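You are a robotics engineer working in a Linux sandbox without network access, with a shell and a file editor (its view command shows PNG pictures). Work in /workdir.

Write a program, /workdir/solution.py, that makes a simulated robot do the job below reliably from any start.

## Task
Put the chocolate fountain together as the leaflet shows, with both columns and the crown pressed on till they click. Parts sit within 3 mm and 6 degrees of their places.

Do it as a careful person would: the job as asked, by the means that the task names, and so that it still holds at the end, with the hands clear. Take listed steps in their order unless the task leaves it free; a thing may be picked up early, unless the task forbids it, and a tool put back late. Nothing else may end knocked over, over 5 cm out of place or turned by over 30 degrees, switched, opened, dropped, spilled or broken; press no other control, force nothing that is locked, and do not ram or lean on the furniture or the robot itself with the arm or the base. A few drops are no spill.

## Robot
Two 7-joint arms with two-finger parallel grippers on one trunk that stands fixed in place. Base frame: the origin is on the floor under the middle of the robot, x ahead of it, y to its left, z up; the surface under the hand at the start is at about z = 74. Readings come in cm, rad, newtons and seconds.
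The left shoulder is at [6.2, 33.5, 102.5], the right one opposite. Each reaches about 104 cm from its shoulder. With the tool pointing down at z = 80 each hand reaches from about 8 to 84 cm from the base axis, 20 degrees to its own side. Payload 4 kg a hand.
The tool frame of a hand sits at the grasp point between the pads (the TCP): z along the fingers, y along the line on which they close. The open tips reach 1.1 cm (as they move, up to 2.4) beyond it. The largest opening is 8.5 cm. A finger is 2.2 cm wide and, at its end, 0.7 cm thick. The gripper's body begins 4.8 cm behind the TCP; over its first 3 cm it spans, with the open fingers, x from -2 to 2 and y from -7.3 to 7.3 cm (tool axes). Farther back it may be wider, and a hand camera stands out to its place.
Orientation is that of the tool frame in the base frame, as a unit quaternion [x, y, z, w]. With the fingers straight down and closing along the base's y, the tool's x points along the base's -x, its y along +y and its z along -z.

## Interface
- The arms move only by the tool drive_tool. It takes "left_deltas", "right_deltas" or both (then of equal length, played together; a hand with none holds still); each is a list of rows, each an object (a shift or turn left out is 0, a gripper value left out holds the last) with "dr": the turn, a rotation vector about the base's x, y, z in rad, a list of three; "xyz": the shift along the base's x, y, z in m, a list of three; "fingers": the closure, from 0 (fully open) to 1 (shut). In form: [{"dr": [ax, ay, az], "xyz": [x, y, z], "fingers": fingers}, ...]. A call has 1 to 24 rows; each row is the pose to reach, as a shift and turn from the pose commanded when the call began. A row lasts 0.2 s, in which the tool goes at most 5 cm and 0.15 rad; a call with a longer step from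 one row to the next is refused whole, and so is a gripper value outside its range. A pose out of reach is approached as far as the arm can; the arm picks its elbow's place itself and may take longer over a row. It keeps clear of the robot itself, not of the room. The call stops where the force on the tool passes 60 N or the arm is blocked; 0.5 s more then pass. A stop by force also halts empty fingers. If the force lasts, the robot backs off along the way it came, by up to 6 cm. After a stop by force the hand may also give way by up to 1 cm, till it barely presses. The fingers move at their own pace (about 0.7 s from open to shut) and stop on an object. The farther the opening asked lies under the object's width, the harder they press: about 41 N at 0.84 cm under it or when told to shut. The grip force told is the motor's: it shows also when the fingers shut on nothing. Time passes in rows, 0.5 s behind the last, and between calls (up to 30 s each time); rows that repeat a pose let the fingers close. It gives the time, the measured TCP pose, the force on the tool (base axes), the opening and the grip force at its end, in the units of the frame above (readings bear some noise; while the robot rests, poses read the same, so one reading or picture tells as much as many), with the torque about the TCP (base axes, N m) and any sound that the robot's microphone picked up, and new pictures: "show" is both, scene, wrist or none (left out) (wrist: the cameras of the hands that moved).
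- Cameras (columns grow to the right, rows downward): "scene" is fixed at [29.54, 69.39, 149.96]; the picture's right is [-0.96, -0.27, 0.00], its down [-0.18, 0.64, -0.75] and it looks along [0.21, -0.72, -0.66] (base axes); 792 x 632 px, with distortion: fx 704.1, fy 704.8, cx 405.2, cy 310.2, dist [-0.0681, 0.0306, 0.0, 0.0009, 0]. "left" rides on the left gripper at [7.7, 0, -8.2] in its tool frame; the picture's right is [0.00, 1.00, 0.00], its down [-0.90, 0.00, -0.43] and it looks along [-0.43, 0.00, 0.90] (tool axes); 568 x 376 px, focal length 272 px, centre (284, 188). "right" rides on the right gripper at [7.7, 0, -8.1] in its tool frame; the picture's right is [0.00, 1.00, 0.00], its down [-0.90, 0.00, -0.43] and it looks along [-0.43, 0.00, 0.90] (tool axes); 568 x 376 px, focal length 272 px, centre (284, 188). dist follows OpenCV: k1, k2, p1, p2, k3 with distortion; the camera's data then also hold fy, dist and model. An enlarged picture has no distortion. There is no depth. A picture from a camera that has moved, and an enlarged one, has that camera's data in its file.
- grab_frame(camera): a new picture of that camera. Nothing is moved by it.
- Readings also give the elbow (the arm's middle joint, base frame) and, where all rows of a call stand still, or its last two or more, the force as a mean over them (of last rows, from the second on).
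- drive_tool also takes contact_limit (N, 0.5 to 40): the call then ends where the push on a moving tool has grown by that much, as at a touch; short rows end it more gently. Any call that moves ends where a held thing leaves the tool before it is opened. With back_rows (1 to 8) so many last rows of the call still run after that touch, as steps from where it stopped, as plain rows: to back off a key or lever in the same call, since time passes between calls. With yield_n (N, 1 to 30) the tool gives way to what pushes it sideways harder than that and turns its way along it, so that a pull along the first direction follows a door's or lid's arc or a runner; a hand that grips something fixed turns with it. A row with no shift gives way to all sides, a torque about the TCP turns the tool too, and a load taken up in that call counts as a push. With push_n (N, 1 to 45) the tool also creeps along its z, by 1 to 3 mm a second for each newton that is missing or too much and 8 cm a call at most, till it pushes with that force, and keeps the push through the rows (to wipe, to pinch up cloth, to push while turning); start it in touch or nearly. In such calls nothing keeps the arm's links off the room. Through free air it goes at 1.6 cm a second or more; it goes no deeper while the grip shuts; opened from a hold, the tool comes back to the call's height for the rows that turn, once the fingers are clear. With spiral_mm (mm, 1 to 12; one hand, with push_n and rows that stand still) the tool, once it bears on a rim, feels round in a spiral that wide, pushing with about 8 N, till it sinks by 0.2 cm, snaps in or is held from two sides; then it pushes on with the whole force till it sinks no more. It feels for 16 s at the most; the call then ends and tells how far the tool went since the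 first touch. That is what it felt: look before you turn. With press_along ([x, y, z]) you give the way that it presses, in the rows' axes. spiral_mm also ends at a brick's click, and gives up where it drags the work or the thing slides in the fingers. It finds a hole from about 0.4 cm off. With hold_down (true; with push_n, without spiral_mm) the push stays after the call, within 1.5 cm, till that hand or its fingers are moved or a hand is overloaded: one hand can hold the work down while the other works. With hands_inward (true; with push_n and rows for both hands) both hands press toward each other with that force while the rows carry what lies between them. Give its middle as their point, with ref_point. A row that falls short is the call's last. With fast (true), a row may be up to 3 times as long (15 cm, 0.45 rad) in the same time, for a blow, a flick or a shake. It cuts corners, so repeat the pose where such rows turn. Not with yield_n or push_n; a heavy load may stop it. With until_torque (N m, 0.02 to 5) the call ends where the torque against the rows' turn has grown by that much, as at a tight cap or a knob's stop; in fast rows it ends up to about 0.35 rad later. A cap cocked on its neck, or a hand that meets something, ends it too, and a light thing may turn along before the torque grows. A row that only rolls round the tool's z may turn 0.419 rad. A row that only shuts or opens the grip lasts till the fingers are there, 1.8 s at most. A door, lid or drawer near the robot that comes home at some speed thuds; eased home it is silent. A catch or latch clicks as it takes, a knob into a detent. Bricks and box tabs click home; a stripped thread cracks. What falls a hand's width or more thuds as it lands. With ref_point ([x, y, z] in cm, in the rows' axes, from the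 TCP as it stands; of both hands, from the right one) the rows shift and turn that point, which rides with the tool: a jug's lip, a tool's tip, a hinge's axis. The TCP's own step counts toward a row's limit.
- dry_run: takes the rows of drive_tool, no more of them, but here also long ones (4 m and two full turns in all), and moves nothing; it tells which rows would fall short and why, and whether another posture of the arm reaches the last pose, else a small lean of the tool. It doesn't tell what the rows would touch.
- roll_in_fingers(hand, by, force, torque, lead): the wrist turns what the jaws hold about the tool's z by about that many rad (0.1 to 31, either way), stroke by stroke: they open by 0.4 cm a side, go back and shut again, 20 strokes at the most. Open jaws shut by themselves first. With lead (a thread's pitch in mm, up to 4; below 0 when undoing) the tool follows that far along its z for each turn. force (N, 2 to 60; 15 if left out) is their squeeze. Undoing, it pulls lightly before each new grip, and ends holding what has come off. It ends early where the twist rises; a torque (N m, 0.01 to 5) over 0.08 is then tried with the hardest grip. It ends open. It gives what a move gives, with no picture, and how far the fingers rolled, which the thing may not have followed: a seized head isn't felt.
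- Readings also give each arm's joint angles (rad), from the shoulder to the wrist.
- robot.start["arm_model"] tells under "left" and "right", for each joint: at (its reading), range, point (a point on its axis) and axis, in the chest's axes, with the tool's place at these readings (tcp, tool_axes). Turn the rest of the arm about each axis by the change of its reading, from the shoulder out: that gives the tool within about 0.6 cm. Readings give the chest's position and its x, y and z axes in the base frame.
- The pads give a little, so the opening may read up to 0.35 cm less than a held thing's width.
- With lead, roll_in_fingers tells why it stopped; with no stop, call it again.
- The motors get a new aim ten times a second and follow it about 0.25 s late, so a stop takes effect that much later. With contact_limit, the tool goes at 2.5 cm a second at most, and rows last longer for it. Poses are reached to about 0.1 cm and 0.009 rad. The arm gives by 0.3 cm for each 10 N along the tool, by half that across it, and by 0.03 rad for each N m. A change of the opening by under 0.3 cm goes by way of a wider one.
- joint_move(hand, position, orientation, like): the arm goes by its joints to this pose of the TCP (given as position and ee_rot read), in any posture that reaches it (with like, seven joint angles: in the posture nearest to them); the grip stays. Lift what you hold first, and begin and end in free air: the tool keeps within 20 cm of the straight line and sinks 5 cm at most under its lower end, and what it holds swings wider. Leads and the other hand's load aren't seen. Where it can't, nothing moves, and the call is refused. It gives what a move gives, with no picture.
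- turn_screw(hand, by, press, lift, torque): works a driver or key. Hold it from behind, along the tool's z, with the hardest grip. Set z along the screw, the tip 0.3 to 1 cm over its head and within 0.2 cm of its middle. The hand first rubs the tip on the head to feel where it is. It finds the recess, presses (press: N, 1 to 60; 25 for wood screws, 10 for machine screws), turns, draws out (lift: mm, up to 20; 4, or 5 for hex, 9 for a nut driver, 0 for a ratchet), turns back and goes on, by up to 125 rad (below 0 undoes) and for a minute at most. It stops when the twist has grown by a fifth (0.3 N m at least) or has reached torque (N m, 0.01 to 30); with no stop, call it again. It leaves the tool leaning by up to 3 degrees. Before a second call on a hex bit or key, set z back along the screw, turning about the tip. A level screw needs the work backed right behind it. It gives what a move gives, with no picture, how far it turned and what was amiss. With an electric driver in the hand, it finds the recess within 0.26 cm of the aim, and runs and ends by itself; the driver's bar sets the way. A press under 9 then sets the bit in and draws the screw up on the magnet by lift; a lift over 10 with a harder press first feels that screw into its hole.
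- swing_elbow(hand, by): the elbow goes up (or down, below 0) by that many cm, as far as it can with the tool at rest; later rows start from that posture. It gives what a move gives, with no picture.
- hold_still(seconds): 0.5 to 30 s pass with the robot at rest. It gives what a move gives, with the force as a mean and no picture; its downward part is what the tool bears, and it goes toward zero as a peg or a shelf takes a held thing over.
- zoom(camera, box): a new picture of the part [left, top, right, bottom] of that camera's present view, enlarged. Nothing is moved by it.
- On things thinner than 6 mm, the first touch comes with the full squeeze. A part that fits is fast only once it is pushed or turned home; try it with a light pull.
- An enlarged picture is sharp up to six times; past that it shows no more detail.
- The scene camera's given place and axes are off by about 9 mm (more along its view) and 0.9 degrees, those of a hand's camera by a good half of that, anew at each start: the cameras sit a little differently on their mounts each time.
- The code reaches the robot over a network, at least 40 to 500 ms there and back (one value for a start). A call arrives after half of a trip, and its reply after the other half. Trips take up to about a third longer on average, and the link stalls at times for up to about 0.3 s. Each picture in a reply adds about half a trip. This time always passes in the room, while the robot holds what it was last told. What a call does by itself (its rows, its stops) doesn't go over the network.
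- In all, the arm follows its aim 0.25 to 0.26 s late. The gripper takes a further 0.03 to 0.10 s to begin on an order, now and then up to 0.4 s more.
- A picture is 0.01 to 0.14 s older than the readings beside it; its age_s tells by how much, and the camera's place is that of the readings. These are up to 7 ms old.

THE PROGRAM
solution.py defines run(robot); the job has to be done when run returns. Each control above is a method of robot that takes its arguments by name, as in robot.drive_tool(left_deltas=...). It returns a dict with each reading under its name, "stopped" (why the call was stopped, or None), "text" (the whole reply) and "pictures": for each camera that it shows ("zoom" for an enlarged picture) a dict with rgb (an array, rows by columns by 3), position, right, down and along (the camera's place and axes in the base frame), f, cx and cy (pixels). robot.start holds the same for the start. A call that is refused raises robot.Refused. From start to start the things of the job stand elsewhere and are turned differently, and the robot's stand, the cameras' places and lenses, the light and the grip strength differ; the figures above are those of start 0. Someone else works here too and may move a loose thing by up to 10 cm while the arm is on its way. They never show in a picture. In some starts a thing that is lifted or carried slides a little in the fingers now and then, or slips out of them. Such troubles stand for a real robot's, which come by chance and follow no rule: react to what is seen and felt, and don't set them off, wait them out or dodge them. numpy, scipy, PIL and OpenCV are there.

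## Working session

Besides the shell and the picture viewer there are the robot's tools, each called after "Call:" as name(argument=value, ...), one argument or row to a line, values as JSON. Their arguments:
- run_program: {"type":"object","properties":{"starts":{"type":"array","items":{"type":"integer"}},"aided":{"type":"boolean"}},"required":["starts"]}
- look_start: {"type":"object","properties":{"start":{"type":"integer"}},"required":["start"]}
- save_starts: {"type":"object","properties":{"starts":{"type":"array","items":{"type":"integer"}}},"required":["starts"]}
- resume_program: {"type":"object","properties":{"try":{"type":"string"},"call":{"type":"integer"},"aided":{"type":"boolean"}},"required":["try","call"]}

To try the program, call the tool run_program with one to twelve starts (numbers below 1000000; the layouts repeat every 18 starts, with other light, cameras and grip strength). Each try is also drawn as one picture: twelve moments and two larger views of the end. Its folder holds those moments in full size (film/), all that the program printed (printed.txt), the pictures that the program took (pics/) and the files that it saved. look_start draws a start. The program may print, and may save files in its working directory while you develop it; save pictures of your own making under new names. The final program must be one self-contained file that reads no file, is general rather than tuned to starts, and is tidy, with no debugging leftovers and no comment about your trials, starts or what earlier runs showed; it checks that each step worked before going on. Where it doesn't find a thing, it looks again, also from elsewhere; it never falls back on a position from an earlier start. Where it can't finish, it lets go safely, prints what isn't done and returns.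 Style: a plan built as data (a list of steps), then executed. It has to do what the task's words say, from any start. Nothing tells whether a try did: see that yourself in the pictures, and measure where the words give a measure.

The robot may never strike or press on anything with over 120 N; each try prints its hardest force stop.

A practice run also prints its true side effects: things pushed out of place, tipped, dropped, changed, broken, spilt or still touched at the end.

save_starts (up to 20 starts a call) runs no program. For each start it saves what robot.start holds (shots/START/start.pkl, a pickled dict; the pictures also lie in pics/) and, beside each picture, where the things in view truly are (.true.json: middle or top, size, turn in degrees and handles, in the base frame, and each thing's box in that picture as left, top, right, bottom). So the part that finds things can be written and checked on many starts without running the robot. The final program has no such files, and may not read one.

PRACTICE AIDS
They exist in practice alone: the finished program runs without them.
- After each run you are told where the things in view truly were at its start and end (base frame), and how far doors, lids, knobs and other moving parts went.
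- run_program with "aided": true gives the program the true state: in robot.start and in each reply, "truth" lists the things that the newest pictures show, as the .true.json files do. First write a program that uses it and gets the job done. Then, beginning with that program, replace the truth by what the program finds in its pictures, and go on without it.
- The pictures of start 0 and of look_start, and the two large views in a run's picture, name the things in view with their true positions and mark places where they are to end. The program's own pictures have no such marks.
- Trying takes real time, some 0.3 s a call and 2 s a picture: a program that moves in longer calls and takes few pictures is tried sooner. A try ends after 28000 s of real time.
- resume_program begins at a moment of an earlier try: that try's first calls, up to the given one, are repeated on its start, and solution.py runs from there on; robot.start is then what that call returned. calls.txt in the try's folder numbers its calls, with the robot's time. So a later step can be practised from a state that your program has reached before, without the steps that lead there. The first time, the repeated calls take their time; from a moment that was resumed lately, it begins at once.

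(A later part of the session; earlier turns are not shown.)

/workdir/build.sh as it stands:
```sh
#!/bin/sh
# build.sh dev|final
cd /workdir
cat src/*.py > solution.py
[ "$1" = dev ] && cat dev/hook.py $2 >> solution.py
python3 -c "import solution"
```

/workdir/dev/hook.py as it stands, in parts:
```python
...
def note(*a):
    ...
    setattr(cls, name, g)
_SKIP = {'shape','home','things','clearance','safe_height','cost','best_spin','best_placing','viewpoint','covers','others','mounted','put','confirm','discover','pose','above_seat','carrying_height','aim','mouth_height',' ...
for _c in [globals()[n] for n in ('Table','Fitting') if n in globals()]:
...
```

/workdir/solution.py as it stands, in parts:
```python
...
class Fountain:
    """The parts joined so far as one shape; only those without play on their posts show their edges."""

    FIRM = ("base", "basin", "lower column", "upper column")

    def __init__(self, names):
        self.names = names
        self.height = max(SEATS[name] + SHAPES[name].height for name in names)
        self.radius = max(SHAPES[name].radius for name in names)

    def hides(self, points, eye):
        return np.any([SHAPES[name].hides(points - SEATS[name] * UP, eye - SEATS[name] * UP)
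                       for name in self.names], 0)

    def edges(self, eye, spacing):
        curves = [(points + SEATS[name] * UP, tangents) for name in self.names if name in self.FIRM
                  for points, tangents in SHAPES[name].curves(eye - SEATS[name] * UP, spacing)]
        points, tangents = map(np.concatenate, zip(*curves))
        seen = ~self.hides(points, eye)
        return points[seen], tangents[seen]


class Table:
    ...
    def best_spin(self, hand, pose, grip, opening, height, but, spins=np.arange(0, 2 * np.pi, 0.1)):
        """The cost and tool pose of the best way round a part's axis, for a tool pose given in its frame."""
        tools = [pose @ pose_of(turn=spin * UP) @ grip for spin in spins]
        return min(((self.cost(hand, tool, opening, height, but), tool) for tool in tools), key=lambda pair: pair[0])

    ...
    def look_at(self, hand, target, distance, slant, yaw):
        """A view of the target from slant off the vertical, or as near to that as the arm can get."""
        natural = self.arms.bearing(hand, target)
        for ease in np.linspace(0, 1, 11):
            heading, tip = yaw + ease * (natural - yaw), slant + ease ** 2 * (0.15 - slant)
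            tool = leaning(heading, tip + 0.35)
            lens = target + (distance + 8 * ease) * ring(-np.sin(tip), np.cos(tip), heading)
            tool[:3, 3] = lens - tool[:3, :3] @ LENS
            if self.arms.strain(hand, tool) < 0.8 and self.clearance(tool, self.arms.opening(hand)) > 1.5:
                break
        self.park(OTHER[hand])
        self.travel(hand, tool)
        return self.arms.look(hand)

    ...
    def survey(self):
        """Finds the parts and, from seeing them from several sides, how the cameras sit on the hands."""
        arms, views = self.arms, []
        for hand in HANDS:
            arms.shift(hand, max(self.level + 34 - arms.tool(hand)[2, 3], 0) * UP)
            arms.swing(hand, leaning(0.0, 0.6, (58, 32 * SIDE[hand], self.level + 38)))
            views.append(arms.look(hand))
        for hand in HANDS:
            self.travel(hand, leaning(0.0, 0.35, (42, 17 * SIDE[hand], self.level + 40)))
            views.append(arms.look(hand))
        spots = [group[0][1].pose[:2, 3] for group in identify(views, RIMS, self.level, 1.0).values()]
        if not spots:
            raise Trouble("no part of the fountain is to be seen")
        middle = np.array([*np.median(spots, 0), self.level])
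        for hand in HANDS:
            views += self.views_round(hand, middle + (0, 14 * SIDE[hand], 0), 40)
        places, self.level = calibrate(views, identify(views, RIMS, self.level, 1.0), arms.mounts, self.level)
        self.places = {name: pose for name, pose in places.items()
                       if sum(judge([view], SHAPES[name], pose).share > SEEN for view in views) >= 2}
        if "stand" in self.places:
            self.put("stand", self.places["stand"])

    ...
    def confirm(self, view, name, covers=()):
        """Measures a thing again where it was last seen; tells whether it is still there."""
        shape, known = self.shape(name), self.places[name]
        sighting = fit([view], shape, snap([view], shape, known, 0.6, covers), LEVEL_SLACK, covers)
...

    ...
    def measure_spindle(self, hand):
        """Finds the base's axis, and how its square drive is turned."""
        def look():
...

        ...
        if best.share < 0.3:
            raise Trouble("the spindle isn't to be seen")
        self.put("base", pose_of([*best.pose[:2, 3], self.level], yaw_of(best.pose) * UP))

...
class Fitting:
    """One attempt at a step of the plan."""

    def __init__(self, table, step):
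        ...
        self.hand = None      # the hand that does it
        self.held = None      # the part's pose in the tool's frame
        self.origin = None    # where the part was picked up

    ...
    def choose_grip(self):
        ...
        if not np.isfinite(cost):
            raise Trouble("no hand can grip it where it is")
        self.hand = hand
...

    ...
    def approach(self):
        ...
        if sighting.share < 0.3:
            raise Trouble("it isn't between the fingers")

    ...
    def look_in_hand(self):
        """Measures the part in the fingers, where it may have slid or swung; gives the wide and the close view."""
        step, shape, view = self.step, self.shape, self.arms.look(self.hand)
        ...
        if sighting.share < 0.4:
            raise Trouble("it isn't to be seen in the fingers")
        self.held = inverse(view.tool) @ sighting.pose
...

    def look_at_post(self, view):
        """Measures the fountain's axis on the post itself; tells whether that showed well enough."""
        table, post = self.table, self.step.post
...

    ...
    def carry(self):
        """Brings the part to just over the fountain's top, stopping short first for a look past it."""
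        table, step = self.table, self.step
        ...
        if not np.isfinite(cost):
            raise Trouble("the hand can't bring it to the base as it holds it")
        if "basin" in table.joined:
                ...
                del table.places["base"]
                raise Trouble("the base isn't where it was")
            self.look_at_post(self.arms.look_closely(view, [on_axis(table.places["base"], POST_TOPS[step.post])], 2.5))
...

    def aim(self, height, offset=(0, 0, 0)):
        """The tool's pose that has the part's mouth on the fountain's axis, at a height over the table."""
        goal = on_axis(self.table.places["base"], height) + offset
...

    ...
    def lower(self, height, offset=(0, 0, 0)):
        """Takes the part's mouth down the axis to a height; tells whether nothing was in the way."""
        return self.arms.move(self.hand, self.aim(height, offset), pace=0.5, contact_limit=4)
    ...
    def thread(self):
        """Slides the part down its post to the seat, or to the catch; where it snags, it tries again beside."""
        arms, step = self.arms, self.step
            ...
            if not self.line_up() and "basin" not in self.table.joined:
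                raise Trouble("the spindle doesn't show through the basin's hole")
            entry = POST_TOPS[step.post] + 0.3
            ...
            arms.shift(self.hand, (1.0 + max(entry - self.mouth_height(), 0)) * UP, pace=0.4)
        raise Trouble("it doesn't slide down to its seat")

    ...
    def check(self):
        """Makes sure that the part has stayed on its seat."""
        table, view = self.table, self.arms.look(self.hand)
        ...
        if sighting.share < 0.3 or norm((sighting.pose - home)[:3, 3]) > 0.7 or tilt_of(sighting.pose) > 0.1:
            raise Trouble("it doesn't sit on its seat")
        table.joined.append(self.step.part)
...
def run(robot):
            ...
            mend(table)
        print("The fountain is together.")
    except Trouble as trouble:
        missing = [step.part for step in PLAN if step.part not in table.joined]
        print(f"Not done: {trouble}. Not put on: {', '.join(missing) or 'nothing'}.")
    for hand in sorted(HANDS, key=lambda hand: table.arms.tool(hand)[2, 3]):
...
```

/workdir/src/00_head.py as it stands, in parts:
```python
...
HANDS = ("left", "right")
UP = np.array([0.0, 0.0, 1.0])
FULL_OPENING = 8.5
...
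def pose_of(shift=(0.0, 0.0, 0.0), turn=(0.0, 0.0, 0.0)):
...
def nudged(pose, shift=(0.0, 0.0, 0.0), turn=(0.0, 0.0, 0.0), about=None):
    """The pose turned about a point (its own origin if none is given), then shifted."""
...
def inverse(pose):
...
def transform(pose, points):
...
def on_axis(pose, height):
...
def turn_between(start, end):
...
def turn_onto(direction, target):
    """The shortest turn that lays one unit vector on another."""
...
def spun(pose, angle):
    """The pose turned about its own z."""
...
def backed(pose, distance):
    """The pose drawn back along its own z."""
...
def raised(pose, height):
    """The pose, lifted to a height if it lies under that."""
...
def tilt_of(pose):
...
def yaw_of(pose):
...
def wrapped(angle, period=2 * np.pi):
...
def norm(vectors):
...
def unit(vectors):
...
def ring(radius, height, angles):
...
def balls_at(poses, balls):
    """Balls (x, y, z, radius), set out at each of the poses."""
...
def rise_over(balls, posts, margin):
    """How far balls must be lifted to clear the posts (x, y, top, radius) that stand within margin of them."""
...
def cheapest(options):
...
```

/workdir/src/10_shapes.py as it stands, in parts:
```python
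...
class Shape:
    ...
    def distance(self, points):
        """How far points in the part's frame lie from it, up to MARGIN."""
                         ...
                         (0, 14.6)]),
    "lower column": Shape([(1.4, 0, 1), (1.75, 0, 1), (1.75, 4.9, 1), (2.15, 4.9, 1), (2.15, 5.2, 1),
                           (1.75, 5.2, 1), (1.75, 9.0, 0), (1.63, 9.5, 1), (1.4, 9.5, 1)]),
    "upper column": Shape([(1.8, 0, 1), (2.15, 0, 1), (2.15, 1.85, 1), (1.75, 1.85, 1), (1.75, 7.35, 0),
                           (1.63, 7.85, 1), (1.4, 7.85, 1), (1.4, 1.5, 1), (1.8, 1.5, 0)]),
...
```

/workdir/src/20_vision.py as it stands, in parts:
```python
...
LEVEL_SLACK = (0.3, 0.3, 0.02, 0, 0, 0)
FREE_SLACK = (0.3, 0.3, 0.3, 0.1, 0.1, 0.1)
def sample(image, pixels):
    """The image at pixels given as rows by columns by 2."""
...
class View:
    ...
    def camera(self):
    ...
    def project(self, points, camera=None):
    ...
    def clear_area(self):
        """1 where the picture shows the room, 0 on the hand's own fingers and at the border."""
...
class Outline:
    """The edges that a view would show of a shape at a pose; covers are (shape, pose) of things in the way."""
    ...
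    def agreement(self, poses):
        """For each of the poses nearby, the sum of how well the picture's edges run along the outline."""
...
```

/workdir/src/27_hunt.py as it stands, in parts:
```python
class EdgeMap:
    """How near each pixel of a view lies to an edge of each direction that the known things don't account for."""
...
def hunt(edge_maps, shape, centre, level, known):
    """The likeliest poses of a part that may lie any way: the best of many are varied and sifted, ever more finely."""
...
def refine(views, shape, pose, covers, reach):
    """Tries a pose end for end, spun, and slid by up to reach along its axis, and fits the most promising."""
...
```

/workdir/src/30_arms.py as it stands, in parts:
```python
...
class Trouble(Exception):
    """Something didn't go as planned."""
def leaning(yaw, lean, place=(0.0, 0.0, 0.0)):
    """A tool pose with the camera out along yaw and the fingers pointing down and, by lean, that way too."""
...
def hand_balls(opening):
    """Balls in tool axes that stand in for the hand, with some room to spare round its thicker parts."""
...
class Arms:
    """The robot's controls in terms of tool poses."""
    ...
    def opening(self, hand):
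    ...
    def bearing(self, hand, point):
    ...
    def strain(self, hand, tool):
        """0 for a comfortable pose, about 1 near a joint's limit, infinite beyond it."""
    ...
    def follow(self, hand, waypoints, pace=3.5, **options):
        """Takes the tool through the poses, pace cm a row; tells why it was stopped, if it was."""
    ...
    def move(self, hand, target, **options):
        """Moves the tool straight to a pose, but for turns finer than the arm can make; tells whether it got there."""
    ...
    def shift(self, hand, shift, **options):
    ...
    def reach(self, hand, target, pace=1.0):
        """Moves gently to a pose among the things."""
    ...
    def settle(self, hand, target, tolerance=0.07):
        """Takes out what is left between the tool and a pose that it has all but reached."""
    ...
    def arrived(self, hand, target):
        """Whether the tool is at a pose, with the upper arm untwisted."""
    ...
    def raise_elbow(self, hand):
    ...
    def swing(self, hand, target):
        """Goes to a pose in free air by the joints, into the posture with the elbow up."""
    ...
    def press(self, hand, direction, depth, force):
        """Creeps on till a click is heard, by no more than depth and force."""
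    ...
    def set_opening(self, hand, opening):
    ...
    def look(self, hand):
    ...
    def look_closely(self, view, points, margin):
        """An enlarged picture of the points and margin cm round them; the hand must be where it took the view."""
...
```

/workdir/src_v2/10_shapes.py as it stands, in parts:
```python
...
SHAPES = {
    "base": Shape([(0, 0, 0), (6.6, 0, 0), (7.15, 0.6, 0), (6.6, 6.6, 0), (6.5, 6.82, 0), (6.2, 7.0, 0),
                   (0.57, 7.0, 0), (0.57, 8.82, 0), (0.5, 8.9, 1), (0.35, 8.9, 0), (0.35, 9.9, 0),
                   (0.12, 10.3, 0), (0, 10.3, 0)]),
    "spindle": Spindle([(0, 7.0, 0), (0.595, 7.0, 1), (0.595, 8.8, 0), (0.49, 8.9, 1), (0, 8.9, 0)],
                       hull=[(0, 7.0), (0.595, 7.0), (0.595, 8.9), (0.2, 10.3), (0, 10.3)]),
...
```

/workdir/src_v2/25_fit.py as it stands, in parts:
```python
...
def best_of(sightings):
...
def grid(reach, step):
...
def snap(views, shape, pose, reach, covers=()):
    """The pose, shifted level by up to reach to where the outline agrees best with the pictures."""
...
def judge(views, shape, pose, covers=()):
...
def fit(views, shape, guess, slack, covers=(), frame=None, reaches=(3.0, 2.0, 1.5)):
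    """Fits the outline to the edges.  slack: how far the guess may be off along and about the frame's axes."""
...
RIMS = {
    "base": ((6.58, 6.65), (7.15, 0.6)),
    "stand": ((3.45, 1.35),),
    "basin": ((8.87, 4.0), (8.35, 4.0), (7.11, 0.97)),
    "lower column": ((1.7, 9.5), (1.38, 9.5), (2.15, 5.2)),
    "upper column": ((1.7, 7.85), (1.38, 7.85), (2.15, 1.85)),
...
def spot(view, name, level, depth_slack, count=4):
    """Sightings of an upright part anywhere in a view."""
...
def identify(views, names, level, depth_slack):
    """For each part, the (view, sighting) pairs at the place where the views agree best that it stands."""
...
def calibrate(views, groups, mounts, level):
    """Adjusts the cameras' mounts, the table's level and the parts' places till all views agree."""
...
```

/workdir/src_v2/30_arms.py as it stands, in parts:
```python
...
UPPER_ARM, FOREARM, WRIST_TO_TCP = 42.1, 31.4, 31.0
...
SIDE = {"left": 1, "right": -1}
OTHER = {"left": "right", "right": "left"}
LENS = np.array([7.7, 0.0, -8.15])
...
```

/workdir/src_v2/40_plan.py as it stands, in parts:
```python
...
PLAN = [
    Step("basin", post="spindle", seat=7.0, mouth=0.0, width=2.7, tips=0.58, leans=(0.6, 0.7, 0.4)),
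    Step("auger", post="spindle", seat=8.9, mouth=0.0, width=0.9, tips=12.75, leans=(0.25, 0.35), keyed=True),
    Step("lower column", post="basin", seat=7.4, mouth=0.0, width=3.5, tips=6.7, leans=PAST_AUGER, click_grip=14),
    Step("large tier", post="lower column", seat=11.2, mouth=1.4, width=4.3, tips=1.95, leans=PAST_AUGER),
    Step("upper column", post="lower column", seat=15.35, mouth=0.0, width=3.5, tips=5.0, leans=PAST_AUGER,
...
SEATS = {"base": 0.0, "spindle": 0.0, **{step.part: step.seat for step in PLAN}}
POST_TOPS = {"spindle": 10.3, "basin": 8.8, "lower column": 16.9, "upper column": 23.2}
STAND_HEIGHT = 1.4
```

```bash
cd /workdir && cat > src/50_bench.py <<'E'

# ---------------------------------------------------------------- the table

SEEN = 0.5
ALL_ROUND = np.arange(0, 2 * np.pi, 0.1)
WIDE_VIEWS = ((0.5, 0.2), (-0.1, -0.15), (-0.3, 0.6), (-1.1, 0.25))
CLOSE_VIEWS = ((-1.1, 0.45), (-0.3, 0.0), (0.3, 0.55))


class Fountain:
    """The parts joined so far as one shape; only those without play on their posts show their edges."""

    FIRM = ("base", "basin", "lower column", "upper column")

    def __init__(self, names):
        self.names = list(names)
        self.height = max(SEATS[name] + SHAPES[name].height for name in names)

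    def hides(self, points, eye):
        return np.any([SHAPES[name].hides(points - SEATS[name] * UP, eye - SEATS[name] * UP)
                       for name in self.names], 0)

    def edges(self, eye, spacing):
        curves = [(points + SEATS[name] * UP, tangents) for name in self.names if name in self.FIRM
                  for points, tangents in SHAPES[name].curves(eye - SEATS[name] * UP, spacing)]
        points, tangents = map(np.concatenate, zip(*curves))
        seen = ~self.hides(points, eye)
        return points[seen], tangents[seen]


class Table:
    """Knows what stands where, and takes the hands about over it."""

    def __init__(self, arms):
        self.arms = arms
        self.level = 74.0
        self.places = {}                  # poses of the base and the loose things
        self.joined = {"base": 0.0}       # what is on the base, and by how much it is turned against it
        self.lost = {}                    # where the things that have to be looked for were last
        self.bare = np.zeros((0, 3))      # points of the table's top that are far from its edges and from clutter
        self.clutter = np.zeros((0, 4))   # posts that stand in for whatever else is on the table

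    def shape(self, name):
        return Fountain(self.joined) if name == "base" else SHAPES[name]

    def home(self, name):
        return spun(nudged(self.places["base"], SEATS[name] * UP), self.joined.get(name, 0.0))

    def poses(self):
        return {**self.places, **{name: self.home(name) for name in self.joined if "base" in self.places}}

    def things(self, *but):
        """(shape, pose) of the known things but some; the base stands for all that is on it."""
        return [(SHAPES[name], pose) for name, pose in self.poses().items()
                if name not in but and not (name in self.joined and "base" in but)]

    def posts(self):
        tops = [(*shape.middle(pose)[:2], transform(pose, shape.surface)[:, 2].max(),
                 shape.radius + shape.height / 2 * np.sin(tilt_of(pose))) for shape, pose in self.things()]
        return np.vstack([self.clutter, *tops])

    def put(self, name, pose):
        """Notes where a thing is; an auger on its peg goes with the stand."""
        if name == "stand" and "auger" in self.places and self.on_peg(self.places["auger"]):
            self.places["auger"] = nudged(self.places["auger"], (pose - self.places["stand"])[:3, 3])
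        self.places[name] = pose
        self.lost.pop(name, None)

    def lose(self, name, last):
        self.places.pop(name, None)
        if name != "base":
            self.joined.pop(name, None)
        if name != "stand":
            self.lost[name] = last

    def on_peg(self, pose):
        return "stand" in self.places and norm(pose[:3, 3] - on_axis(self.places["stand"], STAND_HEIGHT)) < 0.6

    def on_post(self, pose):
        """Whether a part at this pose is threaded on the fountain."""
        x, y, height = (pose - self.places["base"])[:3, 3]
        return np.hypot(x, y) < 1.3 and height < Fountain(self.joined).height and tilt_of(pose) < 0.5

    # ---- choosing poses

    def safe_height(self):
        return self.level + max(Fountain(self.joined).height, 17.0) + 6.0

    def crowding(self, balls, things):
        """0 for balls in free air, more the nearer they come to things, infinite if they touch one or the table."""
        gap = min([2.5] + [(shape.distance(transform(inverse(pose), balls[:, :3])) - balls[:, 3]).min()
                           for shape, pose in things])
        headroom = (balls[:, 2] - balls[:, 3]).min() - self.level
        if min(gap, headroom) < 0.15:
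            return np.inf
        return (2.5 - gap) ** 2 / 2 + max(0.5 - headroom, 0) * 3 + max(rise_over(balls, self.clutter, 0.5), 0)

    def cost(self, hand, tool, opening, things):
        """How awkward it is to bring a hand to a pose; infinite if it can't be done."""
        poses = [tool, backed(tool, 3.5), backed(tool, 7), raised(backed(tool, 7), self.safe_height())]
        across = max(-SIDE[hand] * tool[1, 3], 0)
        if across > 36 or np.isinf(self.arms.strain(hand, tool)):
            return np.inf
        return (max(self.arms.strain(hand, pose) for pose in poses) + (across / 20) ** 2
                + self.crowding(balls_at(poses[:3], hand_balls(opening)), things)
                + 0.5 - 0.5 * np.cos(yaw_of(tool) - 0.7 * self.arms.bearing(hand, tool[:3, 3])))

    def best_spin(self, hand, pose, grip, opening, but, spins=ALL_ROUND):
        """The cost and tool pose of the best way round a part's axis, for a tool pose given in its frame."""
        things, tools = self.things(*but), [spun(pose, spin) @ grip for spin in spins]
        return cheapest((self.cost(hand, tool, opening, things), tool) for tool in tools)

    # ---- getting about

    def travel(self, hand, target, load=()):
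        """Takes a hand up, across and down to a pose; load is the points, in tool axes, of what it holds."""
        arms, tool = self.arms, self.arms.tool(hand)
        if norm((target - tool)[:2, 3]) > 1.5 or norm(turn_between(tool, target)) > 0.1:
            balls = np.vstack([hand_balls(round(arms.opening(hand), 1)), *[(*point, 0) for point in load]])
            pace, floor = (2.0, 0) if len(load) else (3.5, self.safe_height())
            way, posts = arms.way(hand, target, pace), self.posts()
            needs = [max(pose[2, 3] + max(rise_over(balls_at([pose], balls), posts, 4.5) + 2.5, 0), floor)
                     for pose in way]
            heights = np.minimum(np.maximum.accumulate(needs), np.maximum.accumulate(needs[::-1])[::-1])
            self.cross(hand, list(map(raised, way, heights)), pace)
        if norm((target - arms.tool(hand))[:3, 3]) > 0.5:
            arms.reach(hand, target)

    def cross(self, hand, way, pace):
        """Follows a way through free air; if the arm's posture doesn't let it, it goes by the joints, high up."""
        arms = self.arms
        if norm((way[0] - arms.tool(hand))[:3, 3]) > 0.5 and not arms.move(hand, way[0], pace=2.0):
            raise Trouble("the hand can't rise")
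        arms.follow(hand, way[1:], pace)
        arms.raise_elbow(hand)
        if not arms.arrived(hand, way[-1]):
            arms.move(hand, raised(arms.tool(hand), self.level + 40), pace=pace)
            arms.swing(hand, raised(way[-1], self.level + 40))

    def park(self, hand):
        rest = leaning(0.5 * SIDE[hand], 0.6, (50, 60 * SIDE[hand], self.level + 42))
        if norm((rest - self.arms.tool(hand))[:3, 3]) > 3:
            self.travel(hand, rest)

    # ---- looking

    def look_at(self, target, distance, slant, yaw, hand=None):
        """A view of the target from slant off the vertical, or as near to that as the arm can get."""
        arms, hand = self.arms, hand or ("left" if target[1] >= 0 else "right")
        for ease in np.linspace(0, 1, 11):
            heading = (1 - ease) * yaw * SIDE[hand] + ease * arms.bearing(hand, target)
            tip = slant + ease ** 2 * (0.15 - slant)
            lens = target + (distance + 8 * ease) * ring(-np.sin(tip), np.cos(tip), heading)
            tool = leaning(heading, tip + 0.35, lens) @ pose_of(-LENS)
            crowding = self.crowding(balls_at([tool], hand_balls(FULL_OPENING)), self.things())
            if arms.strain(hand, tool) + crowding < 0.9:
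                break
        self.park(OTHER[hand])
        self.travel(hand, tool)
        if arms.opening(hand) < FULL_OPENING - 0.5:
            arms.set_opening(hand, FULL_OPENING)
        return arms.look(hand)

    def views_round(self, target, distance, angles, hand=None):
        return (self.look_at(target, distance, slant, yaw, hand) for yaw, slant in angles)

    def survey(self):
        """Finds the parts and, from seeing them from several sides, how the cameras sit on the hands."""
        arms, views = self.arms, []
        for hand in HANDS:
            arms.move(hand, raised(arms.tool(hand), self.level + 34))
            arms.swing(hand, leaning(0.0, 0.6, (58, 32 * SIDE[hand], self.level + 38)))
            views.append(arms.look(hand))
        for hand in HANDS:
            self.travel(hand, leaning(0.0, 0.35, (42, 17 * SIDE[hand], self.level + 40)))
            views.append(arms.look(hand))
        spots = [group[0][1].pose[:2, 3] for group in identify(views, RIMS, self.level, 1.0).values()]
        if not spots:
            raise Trouble("no part of the fountain is to be seen")
        middle = np.array([*np.median(spots, 0), self.level])
        for hand in HANDS:
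            views += self.views_round(middle + (0, 14 * SIDE[hand], 0), 40, WIDE_VIEWS, hand)
        places, self.level = calibrate(views, identify(views, RIMS, self.level, 1.0), arms.mounts, self.level)
        self.places = {name: pose for name, pose in places.items()
                       if sum(judge([view], SHAPES[name], pose).share > SEEN for view in views) >= 2}
        if "stand" in self.places:
            self.put("auger", nudged(self.places["stand"], STAND_HEIGHT * UP))
        self.lost = {name: pose_of(middle) for name in ["base"] + [step.part for step in PLAN]
                     if name not in self.places}
        self.map_clutter(views)

    def map_clutter(self, views):
        """Finds the bare table by its colour; what hides it is taken to be tall, and taller towards its middle."""
        x, y = np.mgrid[10:112, -70:72]
        cells, votes = np.dstack([x, y, np.full(x.shape, self.level)]), np.zeros(x.shape)
        room = np.min([norm(cells - pose[:3, 3]) - shape.radius for shape, pose in self.things()], 0, initial=99)
        for view in views:
            pixels = view.project(cells)
            seen, hues = sample(view.clear_area(), pixels) > 0.99, unit(sample(cv2.blur(view.image, (5, 5)), pixels))
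            near = seen & (room > 1) & (room < 5)
            if near.sum() > 300:
                votes += seen & (norm(hues - np.median(hues[near], 0)) < 0.035)
        bare = cv2.medianBlur(np.uint8((votes >= 2) | (room < 2)), 5)
        self.bare = cells[cv2.distanceTransform(bare, cv2.DIST_L2, 3) > 9]
        depth = cv2.distanceTransform(1 - bare, cv2.DIST_L2, 3)
        hidden = (np.cumsum(bare, 0) > 4) & (depth > 0) & (depth < 12) & (x % 2 == 0) & (y % 2 == 0)
        self.clutter = np.dstack([x, y, self.level + np.minimum(8 + 2 * depth, 27), np.ones(x.shape)])[hidden]

    def confirm(self, view, name, covers=()):
        """Measures a thing again where it was last seen; tells whether it is still there."""
        shape, known, covers = self.shape(name), self.places[name], [*covers, *self.things(name)]
        sighting = fit([view], shape, snap([view], shape, known, 0.6, covers), LEVEL_SLACK, covers)
        note("confirm", name, sighting)
        if sighting.share > SEEN - 0.05:
            self.put(name, nudged(known, [*(sighting.pose - known)[:2, 3], 0]))
        return sighting.share > SEEN - 0.05

    def discover(self, view, name, last, reach=13):
        """Looks all over a view for an upright thing, up to reach from its last pose; tells whether it is there."""
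        telltale = "basin" if name == "base" and "basin" in self.joined else name
        level = self.level + (SEATS[telltale] if name == "base" else 0)
        for sighting in sorted(spot(view, telltale, level, 0.02), key=lambda sighting: -sighting.evidence):
            place = sighting.pose[:2, 3]
            note("discover", name, sighting)
            if (sighting.share > SEEN + 0.05 and norm(place - last[:2, 3]) < reach
                    and all(norm(place - pose[:2, 3]) > 3 for _, pose in self.things(name, "auger"))):
                self.put(name, pose_of([*place, self.level], yaw_of(last) * UP))
                return True
        return False

    def review(self, view, wanted=None):
        """Makes sure that the things which should show in a view, and the wanted one, have stayed where they were."""
        changed = []
        for name, pose in list(self.places.items()):
            standing = name in RIMS and tilt_of(pose) < 0.05
            outline = Outline(view, self.shape(name), pose, self.things(name))
            if name == wanted or (standing and len(outline.points) > 0.6 * outline.whole):
                found = self.confirm(view, name) or (standing and self.discover(view, name, pose))
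                if name == wanted and not found:
                    self.lose(name, pose)
                if name in self.lost or norm((self.places[name] - pose)[:2, 3]) > 0.7:
                    changed.append(name)
        if changed:
            raise Trouble(f"the {changed[0]} isn't where it was")

    def examine(self, name, guess):
        """Measures a part's whole pose in enlarged pictures from several sides; tells whether it is there."""
        shape, covers = SHAPES[name], self.things(name)
        views, closes = zip(*[(view, self.arms.look_closely(view, transform(guess, shape.surface), 1.5))
                              for view in self.views_round(shape.middle(guess), 32, CLOSE_VIEWS)])
        rough = refine(views, shape, guess, covers, 2.5)
        sighting = refine(closes, shape, rough.pose, covers, 1.0)
        note("examine", rough, sighting)
        sideways = min(closes, key=lambda close: abs(close.camera[:3, 2] @ guess[:3, 2]))
        sighting = best_of([sighting, refine([sideways], shape, sighting.pose, covers, 0.1)])
        note("examine", sighting)
        if rough.share > SEEN - 0.1:
            self.put(name, sighting.pose)
        else:
            self.lose(name, self.lost.get(name, guess))
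        return name in self.places

    def audit(self, views):
        """Gives up the things that should show in these views and don't: a falling part may have struck them."""
        if "stand" in self.places:
            any(self.discover(view, "stand", self.places["stand"]) for view in views)
        for name, pose in self.poses().items():
            if name in self.places or name == list(self.joined)[-1]:
                sighting = fit(views, self.shape(name), pose, LEVEL_SLACK, self.things(name))
                note("audit", name, sighting)
                if sighting.in_view > 100 and sighting.share < 0.25:
                    self.lose(name, pose)

    def guesses(self, views, name, centre):
        """The likeliest poses of a part that may have come to rest any way."""
        shape, known = SHAPES[name], self.things()
        poses = hunt([EdgeMap(view, known) for view in views], shape, centre, self.level, known)
        poses += [self.lost[name]] + [nudged(self.places[under], height * UP) for under, height in
                                      (("base", SEATS[name]), ("stand", STAND_HEIGHT)) if under in self.places]
        if name in RIMS:
            poses += [sighting.pose for view in views for sighting in spot(view, name, self.level, 0.02, 2)]
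        sightings = [fit(views, shape, pose, FREE_SLACK, known) for pose in poses
                     if all(norm(shape.middle(pose) - other.middle(place)) > 2.5 for other, place in self.things("base"))]
        sightings.sort(key=lambda sighting: -sighting.share * sighting.matched ** 0.25)
        note("guesses", sightings)
        return [sighting.pose for sighting in sightings[:2] if sighting.share > 0.33]

    def search(self, name):
        """Looks for a lost thing round its last place, then all over the table."""
        for centre in (self.lost[name][:2, 3], (55, 0), (55, 30), (55, -30)):
            views = list(self.views_round(np.array([*centre, self.level]), 42, WIDE_VIEWS))
            self.audit(views)
            if (any(self.discover(view, name, self.lost[name], np.inf) for view in views) if name == "base" else
                    any(self.examine(name, guess) for guess in self.guesses(views, name, np.array(centre)))):
                return
        raise Trouble(f"the {name} is nowhere to be seen")

    def measure_spindle(self, hand):
        """Finds the base's axis, and how its square drive is turned."""
        shape, view = SHAPES["spindle"], self.look_at(on_axis(self.places["base"], 9.5), 21, 0.2, -0.4, hand)
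        self.review(view, "base")
        base = self.places["base"]
        close = self.arms.look_closely(view, [on_axis(base, 9.0)], 2.0)
        covers = [(SHAPES[name], self.home(name)) for name in self.joined if name != "base"]
        guesses = [snap([close], shape, spun(base, yaw), 0.25, covers) for yaw in np.arange(9) * np.pi / 18]
        best = best_of(fit([close], shape, guess, (0.1, 0.1, 0.02, 0, 0, 0.2), covers) for guess in guesses)
        note("spindle", best)
        if best.share < 0.3:
            raise Trouble("the spindle isn't to be seen")
        self.put("base", pose_of([*best.pose[:2, 3], self.level], yaw_of(best.pose) * UP))

E
cat > src/60_job.py <<'E'

# ---------------------------------------------------------------- one step

HANDOVER_COST = 5.0
QUARTERS = np.arange(4) * np.pi / 2


class Fitting:
    """One attempt at a step of the plan."""

    def __init__(self, table, step):
        self.table, self.arms, self.step, self.shape = table, table.arms, step, SHAPES[step.part]
        self.hand = self.hold = None
        self.held = None      # the part's pose in the tool's frame
        self.origin = None    # where the part was picked up

    def run(self):
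        self.approach()
        self.take_hold()
        if self.hold is not self.step.hold or not self.table.on_post(self.origin):
            self.lift()
            if self.hold is not self.step.hold:
                self.hand_over()
            self.carry()
        self.thread()
        self.let_go()
        self.check()

    def pose(self):
        return self.arms.tool(self.hand) @ self.held

    def bring(self, pose):
        self.table.travel(self.hand, pose @ inverse(self.held), transform(self.held, self.shape.surface))

    # ---- picking up

    def best_placing(self, hand, grip):
        step, table = self.step, self.table
        return table.best_spin(hand, table.home(step.part), grip, step.hold.opening, (step.part, "base"),
                               QUARTERS if step.keyed else ALL_ROUND)

    def grips(self):
        """Yields the cost, hand, hold and tool pose of the ways to pick the part up."""
        step, table = self.step, self.table
        pose = table.places[step.part]
        for hand, hold in product(HANDS, (step.hold, *step.rescues)):
            choices = ALL_ROUND[:, None] if step.keyed and hold is step.hold else [ALL_ROUND]
            for (rank, lean), spins in product(enumerate(hold.leans), choices):
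                cost, tool = table.best_spin(hand, pose, hold.grip(lean), hold.opening, [step.part], spins)
                if np.isfinite(cost):
                    cost += self.best_placing(hand, inverse(pose) @ tool)[0] if hold is step.hold else HANDOVER_COST
                yield cost + rank / len(hold.leans), hand, hold, tool

    def approach(self):
        """Brings the open fingers round the part, making sure on the way that nothing has been moved."""
        arms, table, step = self.arms, self.table, self.step
        if step.post == "spindle":
            table.measure_spindle(cheapest(self.grips())[1])
        if step.keyed and table.on_peg(table.places[step.part]) and not table.examine(step.part, table.places[step.part]):
            raise Trouble("it isn't on its peg")
        cost, hand, self.hold, tool = cheapest(self.grips())
        note("cost", float(cost), hand, self.hold.height, "lean", np.pi - tilt_of(inverse(table.places[step.part]) @ tool))
        if np.isinf(cost):
            table.lose(step.part, table.places[step.part])
            raise Trouble("no hand can grip it where it is")
        self.held = inverse(tool) @ table.places[step.part]
        table.park(OTHER[hand])
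        table.travel(hand, raised(backed(tool, 7), table.safe_height()))
        table.review(arms.look(hand))
        self.hand = hand
        arms.set_opening(hand, self.hold.opening)
        arms.reach(hand, backed(tool, 7))
        table.review(arms.look(hand), step.part)
        self.close_in(hand, table.places[step.part], inverse(self.held))

    def close_in(self, hand, pose, grip):
        self.arms.reach(hand, backed(pose @ grip, 0.3))
        self.arms.settle(hand, pose @ grip)
        sighting = fit([self.arms.look(hand)], self.shape, pose, LEVEL_SLACK, self.table.things(self.step.part))
        note("between", sighting, (sighting.pose - pose)[:3, 3])
        if sighting.in_view > 60 and sighting.share < 0.25:
            self.arms.move(hand, backed(pose @ grip, 7), pace=1.5)
            raise Trouble("it isn't between the fingers")

    def take_hold(self):
        self.origin = self.table.places.pop(self.step.part)
        self.arms.grip(self.hand, self.hold.width)
        self.held = inverse(self.arms.tool(self.hand)) @ self.origin

    def lift(self):
        self.arms.shift(self.hand, 2.5 * UP, pace=0.4)
        self.look_in_hand()

    def look_in_hand(self):
        """Measures the part in the fingers, where it may have slid or swung; gives the wide and the close view."""
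        step, shape, view = self.step, self.shape, self.arms.look(self.hand)
        pose, pads = view.tool @ self.held, view.tool @ self.hold.pads
        ends = [on_axis(pose, step.mouth), on_axis(pose, min(shape.height, step.hold.height + 0.6))]
        close = self.arms.look_closely(view, ends, step.hold.width / 2 + 0.8)
        views = [close if step.keyed and self.hold is step.hold else view]

        def fitted(views, guess):
            return fit(views, shape, guess, (0.2, 0.05, 0.2, 0.005, 0.05, 0.005), self.table.things(), pads)

        sighting = fitted(views, snap(views, shape, pose, 0.15))
        if sighting.share < 0.65:
            slides = [pads @ pose_of((x, 0, z), (0, swing, 0)) @ inverse(pads) @ pose
                      for x, z in grid(1.4, 0.1) for swing in np.arange(-0.36, 0.37, 0.02)]
            scores = Outline(view, shape, pose, gap=5.0).agreement(np.array(slides))
            sighting = best_of([sighting] + [fitted(views, fitted([view], slides[index]).pose)
                                             for index in np.argsort(-scores)[:4]])
        note("in hand", sighting, "moved", (inverse(pads) @ sighting.pose @ inverse(pose) @ pads)[:3, 3], np.degrees(turn_between(pose, sighting.pose) @ pads[:3, :3]))
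        if sighting.share >= 0.4:
            self.held = inverse(view.tool) @ sighting.pose
        elif self.hold is step.hold:
            raise Trouble("it isn't to be seen in the fingers")
        return view, close

    # ---- passing a fallen part to the other hand

    def free_grips(self, taker):
        """The step's own grips that the other hand can take while this one holds the part."""
        hold, giver = self.step.hold, balls_at([inverse(self.held)], hand_balls(self.hold.opening))
        for lean, spin in product(hold.leans[:2], ALL_ROUND[::4]):
            grip = pose_of(turn=spin * UP) @ hold.grip(lean)
            balls = balls_at([backed(grip, distance) for distance in (0, 2, 5, 10)], hand_balls(hold.opening))
            gap = (cdist(balls[:, :3], giver[:, :3]) - balls[:, 3:] - giver[:, 3]).min()
            if gap > 0.3 and np.isfinite(self.best_placing(taker, grip)[0]):
                yield grip

    def meetings(self, taker):
        """Yields the cost, the part's pose and the taker's grip for places over the table where the hands can meet."""
        arms, table, giver = self.arms, self.table, self.hand
        dice, grips, posts = np.random.default_rng(0), list(self.free_grips(taker)), table.posts()
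        for _ in range(1500 if grips and len(table.bare) else 0):
            yaw, lean, roll, height = dice.uniform((0, 0.2, -np.pi, 10), (2, 1.5, np.pi, 40))
            tool = spun(leaning(-SIDE[giver] * yaw, lean, dice.choice(table.bare) + height * UP), roll)
            pose = tool @ self.held
            for grip in grips if arms.strain(giver, tool) < 1.5 else ():
                tools = {giver: tool, taker: pose @ grip}
                spread = on_axis(tools["left"], -WRIST_TO_TCP)[1] - on_axis(tools["right"], -WRIST_TO_TCP)[1]
                if spread < 24 or tools[taker][2, 2] > 0.2 or arms.strain(taker, tools[taker]) > 1.5:
                    continue
                ways = [(hand, backed(tools[hand], distance)) for hand in HANDS for distance in (0, 12)]
                balls = np.vstack([balls_at([way for _, way in ways], hand_balls(FULL_OPENING)),
                                   (*self.shape.middle(pose), self.shape.height / 2)])
                if rise_over(balls, np.vstack([posts, (0, 0, table.level, np.inf)]), 4.5) < -3:
                    yield sum(arms.strain(*way) for way in ways) + height / 20 - spread / 30, pose, grip

    def hand_over(self):
        arms, table, hold, giver, taker = self.arms, self.table, self.step.hold, self.hand, OTHER[self.hand]
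        cost, pose, grip = cheapest([(np.inf, None, None), *self.meetings(taker)])
        note("meeting", float(cost), pose)
        if np.isinf(cost):
            raise Trouble("the other hand can't take it")
        self.bring(pose)
        self.look_in_hand()
        arms.set_opening(taker, hold.opening)
        table.travel(taker, backed(self.pose() @ grip, 12))
        try:
            self.close_in(taker, self.pose(), grip)
            arms.grip(taker, hold.width)
            self.held = inverse(arms.tool(taker)) @ self.pose()
            self.hand, self.hold, hold = taker, hold, self.hold
        finally:
            free = OTHER[self.hand]
            arms.set_opening(free, hold.opening)
            arms.move(free, backed(arms.tool(free), 12), pace=1.5)
            table.park(free)
        self.look_in_hand()

    # ---- putting on

    def look_at_post(self, view):
        """Measures the fountain's axis on the post itself; tells whether that showed well enough."""
        table, post = self.table, self.step.post
        shape, home = SHAPES[post], table.home(post)
        covers = [(self.shape, view.tool @ self.held)]
        covers += [(SHAPES[name], table.home(name)) for name in table.joined if name not in ("base", post)]
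        sighting = fit([view], shape, snap([view], shape, home, 0.15, covers), LEVEL_SLACK, covers)
        note("post", sighting)
        seen = sighting.share > 0.4 and sighting.matched > 20
        if seen:
            table.put("base", nudged(table.places["base"], [*(sighting.pose - home)[:2, 3], 0]))
        return seen

    def carry(self):
        """Brings the part to just over the fountain's top, stopping short first for a look past it."""
        table, step = self.table, self.step
        cost, tool = self.best_placing(self.hand, inverse(self.held))
        if np.isinf(cost):
            raise Trouble("the hand can't bring it to the base as it holds it")
        top = Fountain(table.joined).height
        short = self.shape.radius + 1.5 if "basin" in table.joined else 0.0
        self.bring(nudged(raised(tool @ self.held, table.level + top + 2.5), ring(-short, 0.0, yaw_of(tool))))
        if short:
            view, _ = self.look_in_hand()
            if not table.confirm(view, "base", [(self.shape, self.pose())]):
                table.lost["base"] = table.places["base"]
                raise Trouble("the base isn't where it was")
            self.look_at_post(self.arms.look_closely(view, [on_axis(table.places["base"], POST_TOPS[step.post])], 2.5))
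            self.arms.move(self.hand, self.aim(self.mouth_height()), pace=2.0)
        self.lower(top + 0.8)

    def mouth_height(self):
        return on_axis(self.pose(), self.step.mouth)[2] - self.table.level

    def aim(self, height, offset=(0, 0, 0)):
        """The tool's pose that has the part's mouth on the fountain's axis, at a height over the table."""
        goal = on_axis(self.table.places["base"], height) + offset
        return nudged(self.arms.tool(self.hand), goal - on_axis(self.pose(), self.step.mouth))

    def lower(self, height, offset=(0, 0, 0)):
        """Takes the part's mouth down the axis to a height; tells whether nothing was in the way."""
        return self.arms.move(self.hand, self.aim(height, offset), pace=0.5, contact_limit=4)

    def askew(self, pose):
        """By how much a keyed part is turned against the spindle's square."""
        return self.step.keyed * wrapped(yaw_of(pose) - yaw_of(self.table.places["base"]), np.pi / 2)

    def line_up(self, twist):
        """Sets the part upright and square, but for a twist, and measures it and the post."""
        for _ in range(3):
            view, close = self.look_in_hand()
            pose = view.tool @ self.held
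            righting, spin = turn_onto(pose[:3, 2], UP), twist - self.askew(pose)
            if norm(righting) < 0.012 and abs(spin) < 0.025:
                break
            self.arms.move(self.hand, nudged(view.tool, turn=righting + spin * UP, about=on_axis(pose, self.step.mouth)),
                           contact_limit=6)
        if not self.look_at_post(close) and "basin" not in self.table.joined:
            raise Trouble("the spindle doesn't show through the basin's hole")

    def thread(self):
        """Slides the part down its post to the seat, or to the catch; where it snags, it tries again beside."""
        arms, step = self.arms, self.step
        entry, end = POST_TOPS[step.post] + 0.3, step.seat + step.mouth + step.catch
        tries = [(np.zeros(3), twist) for twist in ((0, 0.26, -0.26, 0.52, -0.52, 0.76) if step.keyed else (0, 0))]
        for offset, twist in tries + [(offset, 0) for offset in ring(0.17, 0.0, np.arange(6) * np.pi / 3)]:
            self.line_up(twist)
            free = True
            if self.mouth_height() > entry:
                arms.settle(self.hand, self.aim(self.mouth_height(), offset))
                free = self.lower(entry, offset)
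            if free:
                arms.settle(self.hand, self.aim(self.mouth_height(), offset), 0.05)
                arms.shift(self.hand, (end - self.mouth_height()) * UP, pace=0.25, contact_limit=5)
            if self.mouth_height() > end + 0.2:
                self.look_in_hand()
            note("above end", float(self.mouth_height() - end), free)
            if self.mouth_height() <= end + 0.2:
                return
            arms.shift(self.hand, (1.0 + max(entry - self.mouth_height(), 0)) * UP, pace=0.4)
        raise Trouble("it doesn't slide down to its seat")

    def let_go(self):
        self.origin = self.pose()
        self.arms.set_opening(self.hand, self.hold.opening)
        self.arms.move(self.hand, backed(self.arms.tool(self.hand), 7), pace=1.5)

    def check(self):
        """Makes sure that the part has stayed on its seat."""
        table, name = self.table, self.step.part
        home, view = table.home(name), self.arms.look(self.hand)
        home = spun(home, yaw_of(self.origin) - yaw_of(home))
        sighting = fit([view], self.shape, home, (0.2, 0.2, 0.1, 0.03, 0.03, 0), table.things())
        note("after", sighting, (sighting.pose - home)[:3, 3])
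        if sighting.share < 0.3 or norm((sighting.pose - home)[:3, 3]) > 0.7 or tilt_of(sighting.pose) > 0.1:
            raise Trouble("it doesn't sit on its seat")
        if self.step.keyed and table.examine(name, home):
            home = table.places.pop(name)
            note("askew", np.degrees(self.askew(home)))
            if abs(self.askew(home)) > 0.07:
                raise Trouble("it sits askew on the spindle")
        table.joined[name] = yaw_of(home) - yaw_of(table.places["base"])
        table.confirm(view, "base")

    def set_down(self):
        """Puts the part back as it was found, or else upright on a bare spot nearby."""
        arms, table = self.arms, self.table
        posts, grip = table.posts(), inverse(self.held)
        spots = table.bare[(cdist(table.bare[:, :2], posts[:, :2]) - posts[:, 3]).min(1) > self.shape.radius + 4]
        poses = [self.origin] * (not table.on_peg(self.origin))
        poses += [pose_of(spot, yaw_of(self.pose()) * UP) for spot in spots[np.argsort(norm(spots - self.pose()[:3, 3]))]]
        pose = next((pose for pose in poses if np.isfinite(table.cost(self.hand, pose @ grip, self.hold.opening, table.things()))), self.origin)
        self.bring(nudged(pose, 2 * UP))
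        arms.settle(self.hand, nudged(pose @ grip, 2 * UP))
        arms.shift(self.hand, -2.2 * UP, pace=0.25, contact_limit=4)

    def give_up(self):
        """Frees the hand; a part that it has touched has to be looked for afresh."""
        if self.hand in self.arms.loads:
            with suppress(Trouble):
                self.set_down()
        if self.origin is not None:
            self.table.lose(self.step.part, self.pose())
        if self.hand:
            self.let_go()


# ---------------------------------------------------------------- the job

PATIENCE = 4


def push_home(table, step, firmness):
    arms, push = table.arms, step.push
    cost, tool, hand = cheapest((*table.best_spin(hand, table.home(step.part), push.tool, push.opening, ["base"]), hand)
                                for hand in HANDS)
    if np.isinf(cost):
        raise Trouble(f"no hand can push on the {step.part}")
    direction = ring(np.sin(push.slant), -np.cos(push.slant), yaw_of(tool))
    wide = min(push.opening * 1.6, FULL_OPENING)
    table.park(OTHER[hand])
    table.travel(hand, nudged(tool, -6 * direction))
    arms.set_opening(hand, push.opening)
    arms.settle(hand, nudged(tool, -6 * direction))
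    if arms.move(hand, nudged(tool, -0.4 * direction), pace=0.4, contact_limit=3):
        arms.press(hand, direction, 1.4, firmness * push.force)
    arms.move(hand, nudged(tool, -6 * direction), pace=1.0)


def click_joints(table):
    """Pushes on the newest joint, and then on all from the top down, till none is left open or has popped."""
    steps = list({step.push.joint: step for step in PLAN if step.push and step.part in table.joined}.values())[::-1]
    for chosen, firmness in [(steps[:1], 1)] + [(steps, firmness) for firmness in (1, 1, 1.5, 2.2)]:
        table.arms.clicks = min(table.arms.clicks, len(steps))
        note("clicks", table.arms.clicks, len(steps))
        if table.arms.clicks == len(steps):
            return
        for step in chosen:
            push_home(table, step, firmness)
    raise Trouble("a joint doesn't click")


def carry_out(table, step):
    while table.lost:
        table.search("base" if "base" in table.lost else next(iter(table.lost)))
    if all(earlier.part in table.joined for earlier in PLAN[:PLAN.index(step)]):
        fitting = Fitting(table, step)
        try:
            fitting.run()
        except Trouble:
            fitting.give_up()
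            raise


def execute(table, plan):
    """Works through the plan, taking a step again after trouble unless the same trouble keeps coming back."""
    troubles = Counter()
    while True:
        step = next((step for step in plan if step.part not in table.joined), None)
        try:
            click_joints(table)
            if step is None:
                return
            carry_out(table, step)
        except Trouble as trouble:
            report = f"{step.part if step else 'fountain'}: {trouble}"
            print(report)
            troubles[report] += 1
            if troubles[report] == PATIENCE:
                raise


def run(robot):
    table = Table(Arms(robot))
    try:
        table.survey()
        execute(table, PLAN)
        print("The fountain is together.")
    except Trouble as trouble:
        missing = [step.part for step in PLAN if step.part not in table.joined]
        print(f"Not done: {trouble}. Not put on: {', '.join(missing) or 'nothing'}.")
    for hand in sorted(HANDS, key=lambda hand: table.arms.tool(hand)[2, 3]):
        with suppress(Trouble):
            table.park(hand)
E
python3 - <<'E'
s=open('/workdir/dev/hook.py').read()
i=s.index('_SKIP = '); j=s.index('\n',i)
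s=s[:i]+"_SKIP = {'shape','home','things','poses','posts','crowding','safe_height','cost','best_spin','best_placing','put','on_peg','on_post','confirm','discover','pose','aim','mouth_height','cross','travel','park','views_round','lower','look_in_hand','look_at_post','grips','free_grips','meetings','askew','bring','look_at','guesses','map_clutter','audit'}"+s[j:]
open('/workdir/dev/hook.py','w').write(s)
E
./build.sh dev
```

```text
(no output)
```

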